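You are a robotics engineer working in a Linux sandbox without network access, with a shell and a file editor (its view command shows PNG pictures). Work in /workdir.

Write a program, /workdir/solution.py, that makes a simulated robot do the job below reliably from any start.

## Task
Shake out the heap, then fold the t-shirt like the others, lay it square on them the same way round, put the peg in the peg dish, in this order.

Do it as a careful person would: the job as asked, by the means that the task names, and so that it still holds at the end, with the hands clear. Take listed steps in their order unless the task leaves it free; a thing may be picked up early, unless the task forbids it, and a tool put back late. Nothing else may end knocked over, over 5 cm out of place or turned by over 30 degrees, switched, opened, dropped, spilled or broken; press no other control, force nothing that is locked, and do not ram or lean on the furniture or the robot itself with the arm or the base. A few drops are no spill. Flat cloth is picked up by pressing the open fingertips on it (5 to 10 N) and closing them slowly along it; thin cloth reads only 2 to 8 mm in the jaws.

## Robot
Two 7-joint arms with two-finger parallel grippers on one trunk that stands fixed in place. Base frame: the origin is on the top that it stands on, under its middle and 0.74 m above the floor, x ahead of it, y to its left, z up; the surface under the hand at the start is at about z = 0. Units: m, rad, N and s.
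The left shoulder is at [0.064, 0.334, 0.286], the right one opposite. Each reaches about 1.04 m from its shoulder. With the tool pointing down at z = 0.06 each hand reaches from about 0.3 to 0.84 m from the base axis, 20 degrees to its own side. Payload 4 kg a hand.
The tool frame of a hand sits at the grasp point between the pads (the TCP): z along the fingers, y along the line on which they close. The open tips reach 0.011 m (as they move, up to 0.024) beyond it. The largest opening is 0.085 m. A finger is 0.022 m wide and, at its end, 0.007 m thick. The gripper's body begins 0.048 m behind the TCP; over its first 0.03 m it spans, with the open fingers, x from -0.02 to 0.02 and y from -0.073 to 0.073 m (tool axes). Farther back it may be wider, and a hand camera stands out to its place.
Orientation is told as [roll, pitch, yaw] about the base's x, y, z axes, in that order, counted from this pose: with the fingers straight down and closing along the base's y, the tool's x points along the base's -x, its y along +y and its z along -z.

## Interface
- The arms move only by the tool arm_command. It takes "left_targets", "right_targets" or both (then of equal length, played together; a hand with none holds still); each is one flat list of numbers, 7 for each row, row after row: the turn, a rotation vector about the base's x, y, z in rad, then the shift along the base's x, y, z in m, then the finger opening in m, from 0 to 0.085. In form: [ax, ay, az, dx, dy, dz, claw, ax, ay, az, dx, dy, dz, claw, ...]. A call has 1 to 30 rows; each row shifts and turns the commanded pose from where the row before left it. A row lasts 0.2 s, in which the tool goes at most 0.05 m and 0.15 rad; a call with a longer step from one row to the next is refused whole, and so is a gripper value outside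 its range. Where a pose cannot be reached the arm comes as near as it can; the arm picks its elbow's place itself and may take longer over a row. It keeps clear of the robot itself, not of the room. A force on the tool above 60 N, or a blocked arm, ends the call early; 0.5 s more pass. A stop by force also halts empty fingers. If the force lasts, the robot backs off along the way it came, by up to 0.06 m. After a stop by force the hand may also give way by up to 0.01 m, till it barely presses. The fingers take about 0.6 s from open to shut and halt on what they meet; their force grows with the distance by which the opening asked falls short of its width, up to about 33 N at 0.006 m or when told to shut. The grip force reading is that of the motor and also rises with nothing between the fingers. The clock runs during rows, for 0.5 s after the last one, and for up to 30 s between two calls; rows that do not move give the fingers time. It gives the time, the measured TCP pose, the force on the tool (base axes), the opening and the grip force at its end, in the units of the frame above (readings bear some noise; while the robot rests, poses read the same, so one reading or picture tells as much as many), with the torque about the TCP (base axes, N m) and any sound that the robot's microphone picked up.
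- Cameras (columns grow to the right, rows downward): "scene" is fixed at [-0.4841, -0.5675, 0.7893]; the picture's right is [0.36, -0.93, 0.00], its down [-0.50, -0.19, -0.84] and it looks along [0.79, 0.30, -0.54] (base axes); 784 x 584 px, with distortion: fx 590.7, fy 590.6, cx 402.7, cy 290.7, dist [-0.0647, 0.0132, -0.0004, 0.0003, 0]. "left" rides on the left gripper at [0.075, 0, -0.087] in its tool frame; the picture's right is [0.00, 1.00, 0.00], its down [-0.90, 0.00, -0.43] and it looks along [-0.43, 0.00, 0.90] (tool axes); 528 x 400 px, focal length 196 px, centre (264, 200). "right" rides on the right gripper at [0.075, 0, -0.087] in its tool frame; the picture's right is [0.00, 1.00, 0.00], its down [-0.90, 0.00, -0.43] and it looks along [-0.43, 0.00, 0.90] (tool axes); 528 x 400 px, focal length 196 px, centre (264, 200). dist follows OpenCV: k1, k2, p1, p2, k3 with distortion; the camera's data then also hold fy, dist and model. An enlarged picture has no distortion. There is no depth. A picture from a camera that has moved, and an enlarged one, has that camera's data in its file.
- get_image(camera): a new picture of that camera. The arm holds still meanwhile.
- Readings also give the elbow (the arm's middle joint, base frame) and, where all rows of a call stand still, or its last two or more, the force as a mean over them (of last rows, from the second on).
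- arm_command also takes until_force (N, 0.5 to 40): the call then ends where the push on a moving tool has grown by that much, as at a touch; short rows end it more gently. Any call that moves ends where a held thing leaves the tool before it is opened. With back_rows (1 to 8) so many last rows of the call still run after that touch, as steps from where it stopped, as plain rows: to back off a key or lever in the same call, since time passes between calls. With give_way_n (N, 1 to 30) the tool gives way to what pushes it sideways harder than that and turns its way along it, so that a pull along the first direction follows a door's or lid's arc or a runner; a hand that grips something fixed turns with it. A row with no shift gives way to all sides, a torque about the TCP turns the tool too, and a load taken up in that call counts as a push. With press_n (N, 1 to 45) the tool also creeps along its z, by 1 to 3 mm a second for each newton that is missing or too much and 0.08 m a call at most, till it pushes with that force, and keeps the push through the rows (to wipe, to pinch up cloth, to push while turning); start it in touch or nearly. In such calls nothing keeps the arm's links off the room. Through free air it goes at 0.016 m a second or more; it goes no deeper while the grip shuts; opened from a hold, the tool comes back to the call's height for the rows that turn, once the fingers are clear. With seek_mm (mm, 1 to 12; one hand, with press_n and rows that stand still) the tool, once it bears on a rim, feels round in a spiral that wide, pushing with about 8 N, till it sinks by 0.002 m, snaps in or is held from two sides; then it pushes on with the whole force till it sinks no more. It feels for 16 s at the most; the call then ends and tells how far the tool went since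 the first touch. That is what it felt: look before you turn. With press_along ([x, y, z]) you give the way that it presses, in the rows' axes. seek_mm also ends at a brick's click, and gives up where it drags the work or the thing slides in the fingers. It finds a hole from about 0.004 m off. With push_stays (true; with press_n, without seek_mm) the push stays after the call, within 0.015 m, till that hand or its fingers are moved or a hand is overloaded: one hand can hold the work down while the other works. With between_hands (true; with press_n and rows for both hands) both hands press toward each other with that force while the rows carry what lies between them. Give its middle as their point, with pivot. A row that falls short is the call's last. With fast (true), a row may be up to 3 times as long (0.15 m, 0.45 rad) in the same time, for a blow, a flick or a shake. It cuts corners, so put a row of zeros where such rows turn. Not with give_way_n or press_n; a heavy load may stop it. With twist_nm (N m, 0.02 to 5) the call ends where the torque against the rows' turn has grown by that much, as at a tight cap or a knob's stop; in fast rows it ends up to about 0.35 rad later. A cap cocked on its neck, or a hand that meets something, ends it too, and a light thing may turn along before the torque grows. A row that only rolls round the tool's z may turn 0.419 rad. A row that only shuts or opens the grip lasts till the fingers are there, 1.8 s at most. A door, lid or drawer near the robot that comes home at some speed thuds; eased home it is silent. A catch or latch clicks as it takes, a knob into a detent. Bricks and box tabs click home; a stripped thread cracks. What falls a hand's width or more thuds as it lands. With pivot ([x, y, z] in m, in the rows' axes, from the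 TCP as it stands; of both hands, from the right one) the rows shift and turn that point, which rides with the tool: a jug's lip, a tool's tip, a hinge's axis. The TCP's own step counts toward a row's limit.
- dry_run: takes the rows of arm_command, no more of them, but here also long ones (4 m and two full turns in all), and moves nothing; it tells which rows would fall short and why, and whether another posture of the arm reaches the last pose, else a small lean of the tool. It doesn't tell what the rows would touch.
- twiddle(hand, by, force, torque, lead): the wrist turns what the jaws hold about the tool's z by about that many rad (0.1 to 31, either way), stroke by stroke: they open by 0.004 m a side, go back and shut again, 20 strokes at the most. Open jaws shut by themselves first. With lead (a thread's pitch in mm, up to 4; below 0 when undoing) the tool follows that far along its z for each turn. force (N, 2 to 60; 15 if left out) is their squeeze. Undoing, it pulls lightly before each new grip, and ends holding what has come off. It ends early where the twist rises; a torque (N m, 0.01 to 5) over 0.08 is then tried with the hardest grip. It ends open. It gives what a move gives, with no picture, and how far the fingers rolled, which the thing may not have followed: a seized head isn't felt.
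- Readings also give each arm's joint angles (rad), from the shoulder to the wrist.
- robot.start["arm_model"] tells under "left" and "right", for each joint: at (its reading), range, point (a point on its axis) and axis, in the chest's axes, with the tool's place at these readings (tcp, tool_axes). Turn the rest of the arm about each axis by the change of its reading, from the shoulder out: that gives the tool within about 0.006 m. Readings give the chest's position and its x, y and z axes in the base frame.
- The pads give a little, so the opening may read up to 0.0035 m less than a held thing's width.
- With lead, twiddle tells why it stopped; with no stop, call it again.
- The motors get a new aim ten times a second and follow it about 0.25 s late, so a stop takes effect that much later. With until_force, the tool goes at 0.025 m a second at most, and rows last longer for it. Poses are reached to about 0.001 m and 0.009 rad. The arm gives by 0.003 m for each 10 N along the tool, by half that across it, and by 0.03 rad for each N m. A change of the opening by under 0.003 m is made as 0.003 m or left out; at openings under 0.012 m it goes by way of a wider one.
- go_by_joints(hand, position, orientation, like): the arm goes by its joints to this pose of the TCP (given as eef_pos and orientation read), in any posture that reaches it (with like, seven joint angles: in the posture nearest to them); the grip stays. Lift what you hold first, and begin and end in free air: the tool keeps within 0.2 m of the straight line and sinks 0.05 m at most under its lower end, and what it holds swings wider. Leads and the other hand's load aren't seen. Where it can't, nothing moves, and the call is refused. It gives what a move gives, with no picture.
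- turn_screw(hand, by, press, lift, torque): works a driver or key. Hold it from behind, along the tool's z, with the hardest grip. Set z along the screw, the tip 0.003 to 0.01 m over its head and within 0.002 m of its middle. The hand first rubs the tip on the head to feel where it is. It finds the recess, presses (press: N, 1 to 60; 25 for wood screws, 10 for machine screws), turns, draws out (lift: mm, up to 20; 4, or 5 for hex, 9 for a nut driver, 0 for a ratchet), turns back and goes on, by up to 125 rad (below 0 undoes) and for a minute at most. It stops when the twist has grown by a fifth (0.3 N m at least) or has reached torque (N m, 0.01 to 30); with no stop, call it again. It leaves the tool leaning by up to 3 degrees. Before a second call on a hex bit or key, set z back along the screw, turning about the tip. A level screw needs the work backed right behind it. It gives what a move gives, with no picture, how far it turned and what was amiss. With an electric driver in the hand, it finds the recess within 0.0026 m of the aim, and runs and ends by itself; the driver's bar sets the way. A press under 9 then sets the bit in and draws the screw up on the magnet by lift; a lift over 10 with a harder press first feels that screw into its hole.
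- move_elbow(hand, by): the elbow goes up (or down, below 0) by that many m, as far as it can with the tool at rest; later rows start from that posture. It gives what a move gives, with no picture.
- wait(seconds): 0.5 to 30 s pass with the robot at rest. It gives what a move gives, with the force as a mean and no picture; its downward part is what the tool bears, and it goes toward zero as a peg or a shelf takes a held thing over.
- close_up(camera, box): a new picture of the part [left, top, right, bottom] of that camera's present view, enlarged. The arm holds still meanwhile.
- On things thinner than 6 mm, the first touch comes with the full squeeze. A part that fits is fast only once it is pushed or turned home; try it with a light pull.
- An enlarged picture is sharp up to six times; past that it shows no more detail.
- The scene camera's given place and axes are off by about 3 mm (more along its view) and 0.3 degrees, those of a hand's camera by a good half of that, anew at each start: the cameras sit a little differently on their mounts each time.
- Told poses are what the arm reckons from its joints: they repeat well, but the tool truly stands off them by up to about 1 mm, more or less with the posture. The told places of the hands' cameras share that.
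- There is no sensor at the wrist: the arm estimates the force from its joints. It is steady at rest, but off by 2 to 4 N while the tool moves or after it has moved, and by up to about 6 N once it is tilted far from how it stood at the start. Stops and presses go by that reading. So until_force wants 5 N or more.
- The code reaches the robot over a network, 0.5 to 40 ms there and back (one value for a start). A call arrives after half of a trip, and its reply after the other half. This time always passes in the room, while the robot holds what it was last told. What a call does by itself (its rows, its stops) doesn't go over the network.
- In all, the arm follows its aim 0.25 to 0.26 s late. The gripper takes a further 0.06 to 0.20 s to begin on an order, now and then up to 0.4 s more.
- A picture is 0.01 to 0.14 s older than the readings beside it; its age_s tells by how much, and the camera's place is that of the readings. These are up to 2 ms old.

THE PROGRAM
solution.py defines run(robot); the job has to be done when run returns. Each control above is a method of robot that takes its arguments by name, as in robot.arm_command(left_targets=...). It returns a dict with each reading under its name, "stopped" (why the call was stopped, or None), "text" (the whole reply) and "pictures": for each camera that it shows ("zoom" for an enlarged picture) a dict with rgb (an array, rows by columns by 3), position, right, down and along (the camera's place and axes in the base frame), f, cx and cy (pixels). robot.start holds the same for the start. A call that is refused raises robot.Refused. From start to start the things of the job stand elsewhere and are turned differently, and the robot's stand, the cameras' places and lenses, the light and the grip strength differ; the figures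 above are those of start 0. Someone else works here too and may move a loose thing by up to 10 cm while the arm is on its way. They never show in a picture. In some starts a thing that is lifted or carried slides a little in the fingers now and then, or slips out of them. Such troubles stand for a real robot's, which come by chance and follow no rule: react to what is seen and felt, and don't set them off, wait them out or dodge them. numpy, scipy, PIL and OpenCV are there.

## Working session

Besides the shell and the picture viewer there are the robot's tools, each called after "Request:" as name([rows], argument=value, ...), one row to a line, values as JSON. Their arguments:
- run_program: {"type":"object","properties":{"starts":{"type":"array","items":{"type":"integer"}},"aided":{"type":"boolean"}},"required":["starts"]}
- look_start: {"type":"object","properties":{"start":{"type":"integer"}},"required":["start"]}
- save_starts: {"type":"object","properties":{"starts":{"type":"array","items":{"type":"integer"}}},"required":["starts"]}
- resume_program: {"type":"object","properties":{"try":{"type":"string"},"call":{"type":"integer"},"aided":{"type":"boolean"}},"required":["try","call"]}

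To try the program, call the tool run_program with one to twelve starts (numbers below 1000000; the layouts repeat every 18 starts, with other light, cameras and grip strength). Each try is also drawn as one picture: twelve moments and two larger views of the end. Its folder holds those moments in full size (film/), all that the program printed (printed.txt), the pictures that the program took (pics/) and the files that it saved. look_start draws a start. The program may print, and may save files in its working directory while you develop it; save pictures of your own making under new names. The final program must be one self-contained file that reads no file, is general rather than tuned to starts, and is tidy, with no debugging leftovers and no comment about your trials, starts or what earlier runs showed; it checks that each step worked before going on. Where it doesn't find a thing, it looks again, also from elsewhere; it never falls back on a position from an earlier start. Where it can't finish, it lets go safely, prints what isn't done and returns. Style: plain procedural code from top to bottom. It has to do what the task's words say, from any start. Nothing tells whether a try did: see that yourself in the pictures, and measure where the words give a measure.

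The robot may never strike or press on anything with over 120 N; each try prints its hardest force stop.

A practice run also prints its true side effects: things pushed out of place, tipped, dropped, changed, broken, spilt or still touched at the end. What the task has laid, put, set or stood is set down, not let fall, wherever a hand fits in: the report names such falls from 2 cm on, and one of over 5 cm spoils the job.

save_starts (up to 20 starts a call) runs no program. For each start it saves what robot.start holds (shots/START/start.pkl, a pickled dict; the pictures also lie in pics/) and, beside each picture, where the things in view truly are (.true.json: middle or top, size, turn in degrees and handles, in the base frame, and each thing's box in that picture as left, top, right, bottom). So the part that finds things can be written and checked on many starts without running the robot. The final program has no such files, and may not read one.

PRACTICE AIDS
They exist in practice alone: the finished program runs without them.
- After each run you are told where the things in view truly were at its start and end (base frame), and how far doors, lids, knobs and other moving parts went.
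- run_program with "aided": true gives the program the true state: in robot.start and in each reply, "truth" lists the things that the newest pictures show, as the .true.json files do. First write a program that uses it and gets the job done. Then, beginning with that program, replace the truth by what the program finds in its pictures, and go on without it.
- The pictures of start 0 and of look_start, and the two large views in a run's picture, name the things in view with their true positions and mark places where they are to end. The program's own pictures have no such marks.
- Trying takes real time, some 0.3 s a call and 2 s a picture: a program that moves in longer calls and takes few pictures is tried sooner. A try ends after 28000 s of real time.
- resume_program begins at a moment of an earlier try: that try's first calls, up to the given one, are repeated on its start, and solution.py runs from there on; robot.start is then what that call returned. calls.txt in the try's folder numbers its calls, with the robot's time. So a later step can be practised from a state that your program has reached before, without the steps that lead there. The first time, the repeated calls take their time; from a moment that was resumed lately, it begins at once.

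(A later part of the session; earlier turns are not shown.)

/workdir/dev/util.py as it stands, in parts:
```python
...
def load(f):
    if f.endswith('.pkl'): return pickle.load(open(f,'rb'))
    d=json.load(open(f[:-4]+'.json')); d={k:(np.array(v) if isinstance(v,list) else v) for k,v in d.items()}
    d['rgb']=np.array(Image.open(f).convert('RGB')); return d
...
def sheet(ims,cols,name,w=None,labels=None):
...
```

```bash
cd /workdir; ls runs/012_start23 | head -80; cat dev/lg.sh dev/show.py dev/util.py; bash dev/lg.sh runs/012_start23 | cut -c1-260 | tail -70
```

```text
calls.txt
film
film.png
log.txt
p074_overview_right.pkl
p075_look_rightz.pkl
p085_overview_right.pkl
p086_look_rightz.pkl
p088_overview_right.pkl
p089_look_rightz.pkl
p096_fold_hem_right.pkl
p102_overview_right.pkl
p103_look_rightz.pkl
p105_overview_right.pkl
p106_look_rightz.pkl
pics
printed.txt
q076_pinch.jpg
q078_pinch.jpg
q080_fold_side.jpg
q082_smooth_out.jpg
q090_pinch.jpg
q092_pinch.jpg
q094_fold_hem.jpg
q097_fold_hem.jpg
q099_smooth_out.jpg
s073.st
s074.st
s075.st
s076.st
s077.st
s078.st
s079.st
s080.st
s081.st
s082.st
s083.st
s084.st
s085.st
s086.st
s087.st
s088.st
s089.st
s090.st
s091.st
s092.st
s093.st
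s094.st
s095.st
s096.st
s097.st
s098.st
s099.st
s100.st
s101.st
s102.st
s103.st
s104.st
s105.st
s106.st
s107.st
s108.st
solution.py
#!/bin/bash
# compact log
grep -v "^     T " $1/log.txt | sed 's/ arm_command//; s/ stop=None//; s/ cpu=[0-9.]*//; s/F=\[[^]]*, \([^],]*\)\]/Fz=\1/' | awk '/^     [lr] /{printf "%s",$0; next}{printf "\n%s",$0}' | sed 's/  */ /g; s/\[ /[/g; s/ \]/]/g' | grep -E "${2:-.}"
import sys; sys.path.insert(0,'/workdir/dev')
from util import *
def marked(f,res=0.002,x=(-0.1,0.78),y=(-0.9,0.5),z=0.005,raw=False):
    p=load(f)
    if raw: return p['rgb']
    im=top(p,z,x,y,res).copy(); T=p.get('truth')
    if T:
        for k,c in list(enumerate(T['own_corners']))+[('N',T['neck'])]:
            q=(int((y[1]-c[1])/res),int((x[1]-c[0])/res)); cv2.circle(im,q,3,(255,0,255),1); cv2.putText(im,str(k),(q[0]+4,q[1]),0,0.45,(255,0,255))
    return im
if __name__=='__main__':
    out,cols,w=sys.argv[1],int(sys.argv[2]),int(sys.argv[3]); fs=[f for f in sys.argv[4:] if f!='raw']
    sheet([marked(f,raw='raw' in sys.argv) for f in fs],cols,'/workdir/v/'+out+'.png',w or None,[f.replace('runs/','')[:-4] for f in fs])
import pickle, numpy as np, cv2, json, glob, os
from PIL import Image
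def load(f):
    if f.endswith('.pkl'): return pickle.load(open(f,'rb'))
    d=json.load(open(f[:-4]+'.json')); d={k:(np.array(v) if isinstance(v,list) else v) for k,v in d.items()}
    d['rgb']=np.array(Image.open(f).convert('RGB')); return d
def proj(p,P):
    d=np.asarray(P,float)-p['position']; z=d@p['along']; x=d@p['right']/z; y=d@p['down']/z
    if 'dist' in p:
        k1,k2,p1,p2,k3=p['dist']; r=x*x+y*y; s=1+k1*r+k2*r*r+k3*r**3
        x,y=x*s+2*p1*x*y+p2*(r+2*x*x),y*s+p1*(r+2*y*y)+2*p2*x*y
    u=p['f']*x+p['cx']; v=p.get('fy',p['f'])*y+p['cy']
    return np.where(z>0,u,-1e4),np.where(z>0,v,-1e4)
def ray(p,u,v):
    x=(u-p['cx'])/p['f']; y=(v-p['cy'])/p.get('fy',p['f'])
    if 'dist' in p:
        x,y=cv2.undistortPoints(np.array([[[x,y]]],float),np.eye(3),np.array(p['dist'],float))[0,0]
    return p['along']+x*p['right']+y*p['down']
def onz(p,u,v,z=0):
    r=ray(p,u,v); return p['position']+r*(z-p['position'][2])/r[2]
def tri(obs):
    A=np.zeros((3,3));b=np.zeros(3)
    for p,u,v in obs:
        r=ray(p,u,v);r/=np.linalg.norm(r);M=np.eye(3)-np.outer(r,r);A+=M;b+=M@p['position']
    return np.linalg.solve(A,b)
def top(p,z=0,x=(-0.25,0.8),y=(-0.95,0.6),res=0.002,grid=True):
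    X,Y=np.meshgrid(np.arange(x[1],x[0],-res),np.arange(y[1],y[0],-res),indexing='ij')
    u,v=proj(p,np.stack([X,Y,np.full_like(X,z)],-1))
    im=cv2.remap(p['rgb'],(u-0.5).astype('f4'),(v-0.5).astype('f4'),cv2.INTER_LINEAR)
    if grid:
        for gx in np.arange(np.ceil(x[0]*10)/10,x[1],0.1):
            r=int(round((x[1]-gx)/res)); im[r:r+1,::3]=(255,255,0); cv2.putText(im,f'{gx:.1f}',(0,r),0,0.35,(255,0,0))
        for gy in np.arange(np.ceil(y[0]*10)/10,y[1],0.1):
            c=int(round((y[1]-gy)/res)); im[::3,c:c+1]=(255,255,0); cv2.putText(im,f'{gy:.1f}',(c,10),0,0.35,(255,0,0))
    return im
def sheet(ims,cols,name,w=None,labels=None):
    ims=[np.array(Image.open(i).convert('RGB')) if isinstance(i,str) else i for i in ims]
    if w: ims=[cv2.resize(i,(w,int(i.shape[0]*w/i.shape[1])),interpolation=cv2.INTER_AREA) for i in ims]
    W=max(i.shape[1] for i in ims);H=max(i.shape[0] for i in ims)
    out=np.zeros((H*((len(ims)+cols-1)//cols),W*cols,3),'u1')
    for k,i in enumerate(ims):
        out[k//cols*H:k//cols*H+i.shape[0],k%cols*W:k%cols*W+i.shape[1]]=i
        if labels: cv2.putText(out,str(labels[k]),(k%cols*W+4,k//cols*H+16),0,0.5,(255,255,0),1)
    Image.fromarray(out).save(name)
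CLOCK 04:50:27
#73 [534s t=182.6] advance>look>overview rows=2 l [0.189 0.118 0.381] o=[-0.32 0.2 2.] Fz=-1.1 w=0.0851 f=0.1 q=[0.96 0.1 0.1 1.59 -0.12 1.82 0.27] r [0.33 -0.097 0.5] o=[0.14 0. 3.14] Fz=-1.3 w=0.0851 f=0.0 q=[0.64 0.07 -0.17 1.18 0.11 1.8 -0.78]
#74 [535s t=0.0] get_image advance>look>overview>photograph 
#75 [535s t=0.0] close_up advance>look>enlarge 
SEE area 0.253 collar (array([0.557, 0.286]), array([-0.016, -1.]))
SEE logo False shape (array([0.454, 0.288]), array([0.08 , -0.997])) 0.6854840058208078 0.1832814364406608 0.12888353075537723
SEE corner [0.686 -0.224] shoulder [0.401 0.232]
SEE hem [0.401 -0.382] tip [0.672 -0.211] neck -0.014918089
SEE side 0.011526498178508817 0.11908829220973588 0.006837611886435585
SEE sleeve [0.16 -0.326]
#76 [545s t=185.8] advance>fold_side>pinch_pair>pinch rows=11 l [0.224 0.128 0.024] o=[-0.05 0.25 1.79] Fz=7.5 w=0.0507 f=0.7 q=[1.07 0.63 0.1 2.24 0.09 0.52 0.29] r [0.336 -0.383 0.024] o=[-0.03 0.12 1.78] Fz=5.8 w=0.0503 f=1.0 q=[-0.17 0.58 0.18 2.36 -0.66 0
#78 [582s t=189.3] advance>fold_side>pinch_pair>pinch rows=8 l [0.225 0.128 0.028] o=[-0.05 0.26 1.79] Fz=1.8 w=0.0033 f=32.9 q=[1.06 0.62 0.09 2.24 0.09 0.52 0.29] r [0.336 -0.383 0.027] o=[-0.02 0.12 1.78] Fz=1.9 w=0.0037 f=32.6 q=[-0.16 0.57 0.2 2.35 -0.64 
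#80 [621s t=192.9] advance>fold_side rows=14 l [0.58 0.126 0.035] o=[-0.01 0.2 1.79] Fz=0.2 w=0.0033 f=32.7 q=[0.55 0.94 0.15 1.3 0.06 1.01 0.87] r [0.464 -0.382 0.035] o=[-0.03 0.19 1.78] Fz=0.2 w=0.0037 f=32.8 q=[-0.07 0.7 0.28 1.92 -0.56 0.71 -0.61]
#82 [640s t=195.0] advance>fold_side>smooth_out rows=7 l [0.62 0.127 0.084] o=[-0.02 0.2 1.79] Fz=-0.6 w=0.0303 f=0.0 q=[0.5 0.95 0.15 1.09 0.06 1.2 0.91] r [0.504 -0.382 0.084] o=[-0.04 0.19 1.78] Fz=-0.4 w=0.0303 f=0.0 q=[-0.02 0.67 0.34 1.75 -0.49 0.9 -0.73
#84 [647s t=196.9] look>overview rows=5 l [0.19 0.118 0.38] o=[-0.43 0.16 1.99] Fz=-0.3 w=0.0851 f=0.1 q=[0.8 0.12 0.02 1.59 -0.19 1.84 0.36] r [0.329 -0.097 0.5] o=[0.14 0.01 3.14] Fz=-0.7 w=0.0851 f=0.0 q=[0.73 0.06 -0.06 1.18 0.1 1.79 -0.76]
#85 [649s t=0.0] get_image look>overview>photograph 
#86 [650s t=0.0] close_up look>enlarge 
#87 [651s t=197.9] advance>look>overview rows=2 l [0.19 0.117 0.379] o=[-0.34 0.17 2.] Fz=-0.6 w=0.0851 f=0.2 q=[0.84 0.1 0. 1.59 -0.15 1.81 0.29] r [0.331 -0.097 0.5] o=[0.14 0. 3.14] Fz=-0.6 w=0.0851 f=0.1 q=[0.74 0.07 -0.06 1.18 0.11 1.79 -0.77]
#88 [653s t=0.0] get_image advance>look>overview>photograph 
#89 [654s t=0.0] close_up advance>look>enlarge 
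SEE area 0.176 collar (array([0.545, 0.281]), array([-0.003, -1.]))
SEE logo False shape (array([0.546, 0.281]), array([-0.012, -1.])) 0.6777359377828804 0.13017724489624816 0.01527483779078534
#90 [664s t=201.7] advance>fold_hem>pinch rows=12 l [0.422 -0.379 0.026] o=[-0. -0.4 1.56] Fz=4.6 w=0.05 f=0.7 q=[0.97 1.24 -0.16 0.7 -0.09 0.86 0.64] r [0.654 -0.381 0.027] o=[0.02 -0.22 4.7] Fz=5.6 w=0.0503 f=2.0 q=[-0.24 1.04 -0.55 1.28 0.81 1.06 1.03]
#92 [686s t=204.4] advance>fold_hem>pinch rows=8 l [0.423 -0.378 0.03] o=[-0. -0.4 1.56] Fz=1.8 w=0.0044 f=23.5 q=[0.97 1.24 -0.15 0.7 -0.09 0.86 0.63] r [0.653 -0.381 0.029] o=[0.02 -0.22 4.7] Fz=2.9 w=0.0052 f=33.0 q=[-0.24 1.04 -0.55 1.28 0.81 1.06 1.03]
#94 [721s t=207.8] advance>fold_hem rows=13 l [0.424 -0.091 0.19] o=[0.01 0.12 1.56] Fz=-0.8 w=0.0044 f=23.3 q=[0.89 0.74 -0.02 1.14 0.09 1.34 0.66] r [0.656 -0.091 0.188] o=[0.09 0.12 4.7] Fz=-0.7 w=0.0048 f=32.8 q=[0.03 0.92 -0.77 1.03 0.56 1.25 0.89]
#96 [724s t=0.0] get_image advance>fold_hem>photograph 
SEE slide 0.213284863669255 0.1554995884738118 0.2297636506909313
#97 [744s t=209.8] advance>fold_hem rows=7 l [0.427 0.052 0.043] o=[-0.03 0.21 1.56] Fz=1.4 w=0.0044 f=23.4 q=[0.75 0.79 0.03 1.63 0.15 0.88 0.75] r [0.66 0.049 0.044] o=[0.06 0.21 4.7] Fz=0.6 w=0.0048 f=32.7 q=[0.26 1.2 -0.7 0.89 0.57 1.04 0.79]
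#99 [766s t=211.9] advance>fold_hem>smooth_out rows=7 l [0.427 0.094 0.089] o=[-0.03 0.2 1.55] Fz=-0.4 w=0.0303 f=0.1 q=[0.68 0.67 0.02 1.7 0.16 0.94 0.81] r [0.66 0.089 0.092] o=[0.07 0.21 4.7] Fz=-0.4 w=0.03 f=0.0 q=[0.35 1.19 -0.7 0.71 0.55 1.19 0.79]
#101 [774s t=214.5] look>overview rows=7 l [0.19 0.118 0.38] o=[-0.1 -0.11 1.98] Fz=-1.5 w=0.0851 f=0.1 q=[0.71 -0.17 -0.09 1.79 -0.17 1.52 0.37] r [0.331 -0.098 0.5] o=[0.14 0. 3.15] Fz=-0.9 w=0.0851 f=0.1 q=[0.36 0.09 -0.49 1.16 0.15 1.81 -0.81]
#102 [776s t=0.0] get_image look>overview>photograph 
#103 [776s t=0.0] close_up look>enlarge 
#104 [778s t=215.6] advance>look>overview rows=2 l [0.19 0.118 0.38] o=[-0.09 -0.09 2.] Fz=-0.3 w=0.0851 f=0.1 q=[0.72 -0.17 -0.12 1.78 -0.14 1.52 0.31] r [0.33 -0.097 0.5] o=[0.14 0. 3.14] Fz=-0.4 w=0.0851 f=0.0 q=[0.37 0.09 -0.49 1.16 0.15 1.81 -0.81]
#105 [779s t=0.0] get_image advance>look>overview>photograph 
#106 [779s t=0.0] close_up advance>look>enlarge 
SEE area 0.087 collar (array([0.547, 0.135]), array([0.004, -1.]))
SEE logo False shape (array([0.546, 0.135]), array([-0.009, -1.])) 0.3249825164806791 0.13990547678892457 0.007124965835458186
SEE corner None shoulder None
SEE loose None
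#107 [793s t=218.8] advance>pinch rows=9 r [0.432 -0.166 0.025] o=[-0.17 -0.07 3.55] Fz=12.0 w=0.0599 f=6.3 q=[0.15 0.8 -0.39 1.8 0.37 0.8 -0.33]
#108 [803s t=219.9] advance>pinch rows=9 stop=stopped in row 2 (right hand): the held thing left the tool; the commanded pose is now the measured one r [0.432 -0.166 0.025] o=[-0.17 -0.06 3.55] Fz=3.9 w=0.0503 f=1.6 q=[0.15 0.8 -0.39 1.8 0.37 0.79 -0.33]
 !! stopped in row 2 (right hand) the held thing left the tool; the commanded pose is now the measured one
EXC Traceback (most recent call last):
 File "solution.py", line 1029, in run
 try: main(Spy(robot))
 ~~~~^^^^^^^^^^^^
 File "solution.py", line 1051, in main
 shape = advance()
 File "solution.py", line 930, in advance
 pinch({hand: (tip, jaw_yaw(hand, tip, across(tip - SHOULDER[hand][:2])))})
 ~~~~~^^^^^^^^^^^^^^^^^^^^^^^^^^^^^^^^^^^^^^^^^^^^^^^^^^^^^^^^^^^^^^^^^^^^^
 File "solution.py", line 638, in pinch
 play(extend(staying(*spots), np.outer(rises, [0, 0, 1]), grips))
 ~~~~^^^^^^^^^^^^^^^^^^^^^^^^^^^^^^^^^^^^^^^^^^^^^^^^^^^^^^^^^^^^
 File "solution.py", line 249, in play
 raise Setback(state['reply']['stopped'])
<run_path>.Setback: stopped in row 2 (right hand): the held thing left the tool; the commanded pose is now the measured one
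```

```bash
cd /workdir; python - <<'E'
import sys; sys.path.insert(0,'dev')
from util import *
R='runs/012_start23/'
ims=[np.array(Image.open(R+f))[150:430,250:680] for f in ['q092_pinch.jpg','q094_fold_hem.jpg','q097_fold_hem.jpg','q099_smooth_out.jpg']]
ims=[cv2.resize(i,None,fx=1.5,fy=1.5) for i in ims]
ims+=[load(R+'p096_fold_hem_right.pkl')['rgb'],load(R+'p106_look_rightz.pkl')['rgb']]
sheet(ims,2,'v/a.png')
E
grep -A1 "^#10[2-3]" runs/012_start23/log.txt | cut -c1-900
```

```text
#102 [776s t=0.0 cpu=0.00] get_image look>overview>photograph 
     T {'centre': [0.54, -0.038, 0.013], 'top_z': 0.059, 'own_corners': [[0.593, 0.077, 0.033], [0.465, 0.099, 0.041], [0.609, -0.021, 0.02], [0.457, 0.002, 0.007]], 'lies_open': 0.25, 'neck': [0.544, 0.117, 0.003]}
#103 [776s t=0.0 cpu=0.02] close_up look>enlarge 
     T {'centre': [0.54, -0.038, 0.013], 'top_z': 0.059, 'own_corners': [[0.593, 0.077, 0.033], [0.465, 0.099, 0.041], [0.609, -0.021, 0.02], [0.457, 0.002, 0.007]], 'lies_open': 0.25, 'neck': [0.544, 0.117, 0.003]}
```

View /workdir/v/a.png

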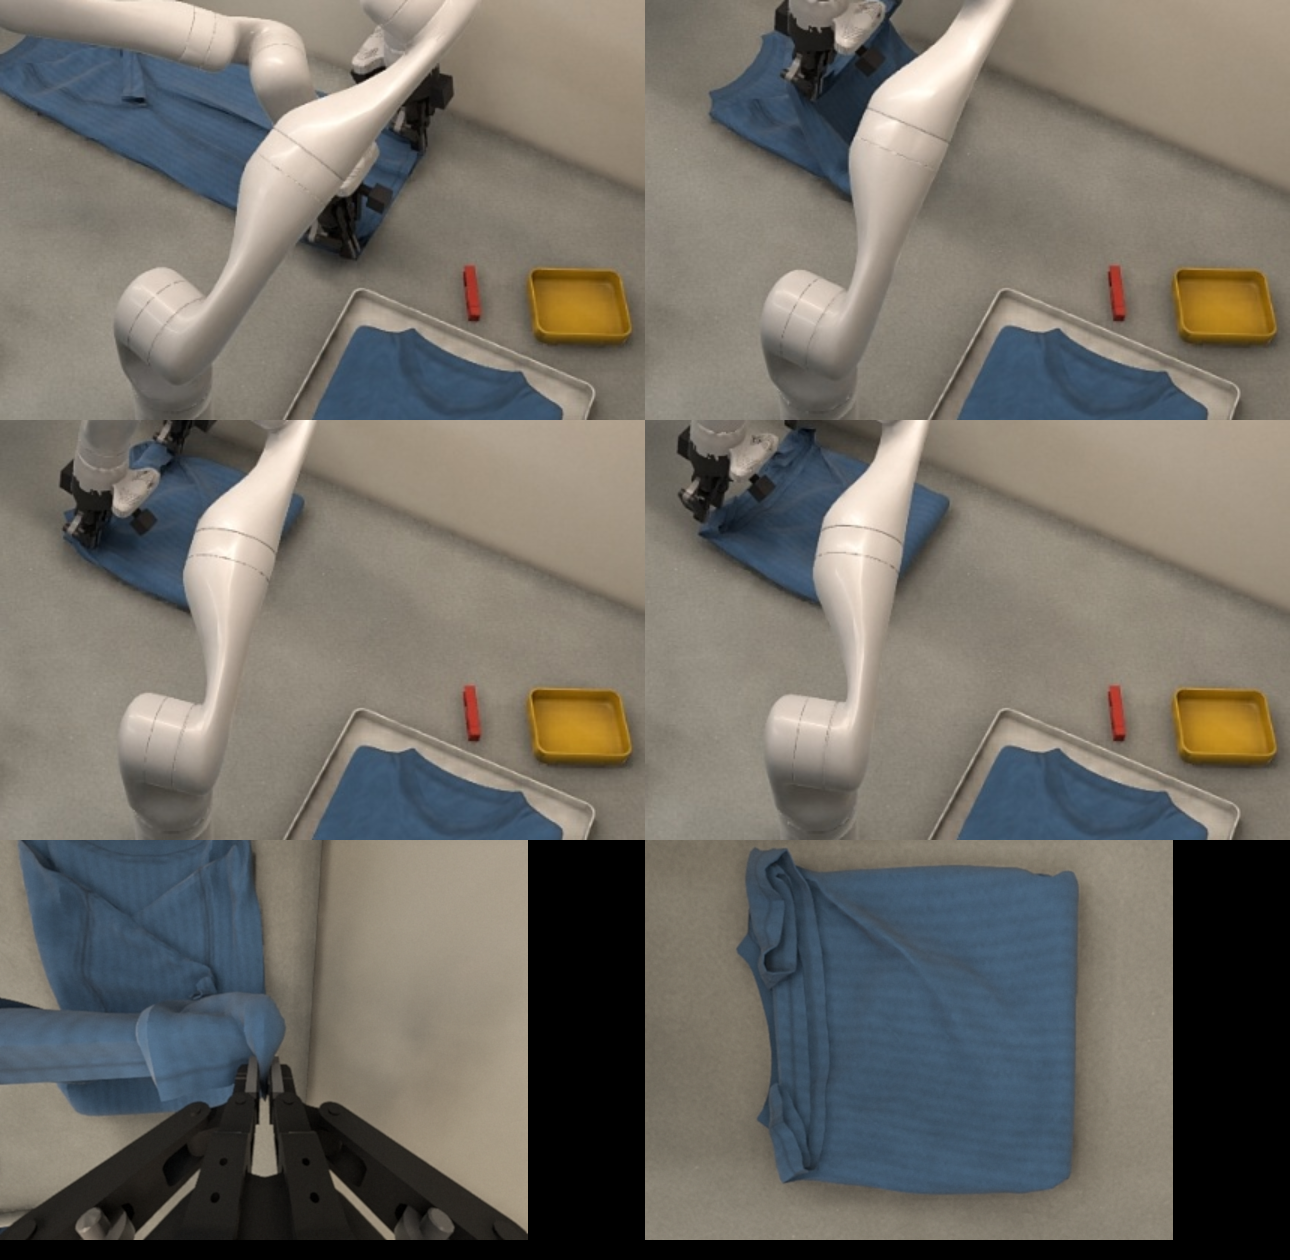

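```bash
cd /workdir; cat dev/m3.sh dev/m3.py dev/mock.py; sed -n '85,92p' runs/012_start23/calls.txt | cut -c1-150
```

```text
for n in $1; do python dev/m3.py $n $2; echo == $n; grep -A20 EXC /tmp/mock/log.txt; grep -E "KNOT|BAD|!! ok|^#.*arm_command" /tmp/mock/log.txt | sed "s/'err': 0.0, //g; s/\[[0-9]*s t=.*arm_command//; s/stop=None//; s/[{}':]//g" | awk '/!!/{printf "%s",$0; next}{printf "\n%s",$0}' | sed 's/  */ /g' | grep -E "${3:-.}" | cut -c1-200; done
import sys,os; sys.path.insert(0,'/workdir/dev'); from mock import *
os.makedirs('/tmp/mock',exist_ok=True); os.chdir('/tmp/mock'); os.system('rm -f *')
src=''.join(open('/workdir/'+f).read() for f in ('src/a_motion.py','src/b_vision.py','src/c_unfold.py','src/d_fold.py','dev/hook.py'))
src=src.replace("raise Setback(f'the {hand} arm has no clear way')","c=room_clearance(bodies[hand]); i=np.unravel_index(c.argmin(),c.shape); log('BAD noway',hand,c.min(),i,c.shape,bodies[hand][i])")
src=src.replace("    counts = np.maximum(longest(slice(0, 3)) / (0.2","""    if len(sys.argv)>2 and re.search(sys.argv[2],where()):
        for hand in wishes:
            q=follow(hand,np.concatenate([np.linspace(knots[hand][i],knots[hand][i+1],9)[1:] for i in range(len(samples))])[None])[0][7::8]
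            for k,qq in zip(knots[hand][1:],q): log('KNOT',hand[0],k[:6].round(2),qq.round(2))
    counts = np.maximum(longest(slice(0, 3)) / (0.2""")
exec(src)
n=int(sys.argv[1])
def shirt_mask(p,z=0): return (abs(PLAN_X-C[0])<0.14)&(PLAN_Y<shelf_edge()-0.135)&(PLAN_Y>-0.3)
def attempt(f,*a):
    try: f(*a)
    except Setback as e: log('BAD setback',e); let_go(*HANDS)
def main(robot):
    global C
    begin(robot); overview()
    A=np.array; wall,edge=state['corner']
    C=A([min(wall-0.08,0.61)+0.02-0.14,shelf_edge()+0.05]); ax=(C,A([0,-1.0]))
    b=max(-0.33,0.17-C[0])
    attempt(fold_side,ax,on_table(ax,[0.5*-b,b]),on_table(ax,[0.665,-0.225])); overview()
    attempt(fold_hem,ax,0.68,0.135); overview()
    attempt(lift_folded,(A([C[0],shelf_edge()-0.18]),ax[1]),0.135)
    attempt(lay_on_pile,(A([wall-0.385,edge-1.085+(0.02 if n in(5,) else 0)]),A([-1.0,0])),0.08)
    overview()
run(Mock(n,globals()))
import sys; sys.path.insert(0,'/workdir/dev')
import kin, numpy as np, pickle, time
from scipy.spatial.transform import Rotation as Rot
class Mock:
    Refused=RuntimeError
    def __init__(s,n,G):
        s.start=pickle.load(open(f'/workdir/shots/{n}/start.pkl','rb')); s.G=G; s.t=0
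        s.q={h:np.array(s.start[h+'_joint angles']) for h in ('left','right')}; s.g={h:0.085 for h in s.q}; s.worst=9
    def reply(s):
        r=dict(t=s.t,stopped=None,text='')
        for h in s.q:
            t,R,_,_=kin.fk(h,s.q[h]); r[h+'_eef_pos']=t; r[h+'_orientation']=Rot.from_matrix(R@kin.R0).as_euler('xyz'); r[h+'_joint angles']=s.q[h].copy()
            r[h+'_grip_width']=max(s.g[h],0.003); r[h+'_wrist_force']=[0,0,0]; r[h+'_finger_force']=0
        return r
    def arm_command(s,left_targets=None,right_targets=None,fast=False,**kw):
        rows={h:np.reshape(v,(-1,7)) for h,v in (('left',left_targets),('right',right_targets)) if v}
        P={h:list(kin.fk(h,s.q[h])[:2]) for h in rows}; info={h:dict(err=0,room=9,j6=9,lim=9) for h in rows}; arm=9; t0=s.t
        for h in rows:
            assert len(rows[h])<=30
            assert np.linalg.norm(rows[h][:,:3],axis=1).max()<=(0.45 if fast else 0.15) and np.linalg.norm(rows[h][:,3:6],axis=1).max()<=(0.15 if fast else 0.05),rows[h]
        for i in range(len(next(iter(rows.values())))):
            dt=0.2
            for h in rows:
                r=rows[h][i]; q0=s.q[h]; s.g[h]=r[6]
                for k in range(3):
                    P[h]=[P[h][0]+r[3:6]/3,Rot.from_rotvec(r[:3]/3).as_matrix()@P[h][1]]; s.q[h],e=kin.ik(h,*P[h],s.q[h],20)
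                    I=info[h]; I['err']=max(I['err'],e); I['j6']=min(I['j6'],s.q[h][5]); I['lim']=min(I['lim'],(s.G['JOINT_LIMITS']-abs(s.q[h])).min())
                    I['room']=min(I['room'],s.G['room_clearance'](s.G['arm_spheres'](h,s.q[h][None],np.array([r[6]])))[0,:-1].min())
                dt=max(dt,abs(s.q[h]-q0).max()/1.2)
            a,b=kin.chain('left',s.q['left']),kin.chain('right',s.q['right'])
            arm=min(arm,min(kin.segd(a[i],a[i+1],b[j],b[j+1]) for i in range(5) for j in range(5)))
            s.t+=dt
        s.t+=0.5
        r=s.reply()
        bad=arm<0.125 or any(I['err']>0.003 or I['room']<0.012 or I['j6']<0.1 for I in info.values())
        r[('BAD ' if bad else 'ok ')+f'dt={s.t-t0:.1f} arm={arm:.3f}']={h:{k:round(float(v),3) for k,v in I.items()} for h,I in info.items()}
        return r
    def go_by_joints(s,hand,position,orientation,like):
        T=Rot.from_euler('xyz',orientation).as_matrix()@kin.R0; q,e=kin.ik(hand,np.array(position),T,like); d=abs(q-s.q[hand]).max(); s.t+=d/1.0+0.5; s.q[hand]=q
        r=s.reply(); r[f'ok swing {d:.2f} e={e:.3f}']=''; return r
    def get_image(s,camera): return dict(s.reply(),pictures={camera:{}})
    def close_up(s,camera,box): return dict(s.reply(),pictures={'zoom':{}})
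85 196.9 s get_image
86 196.9 s close_up
87 197.9 s arm_command
88 197.9 s get_image
89 198.0 s close_up
90 201.7 s arm_command
91 201.7 s get_image
92 204.4 s arm_command
```

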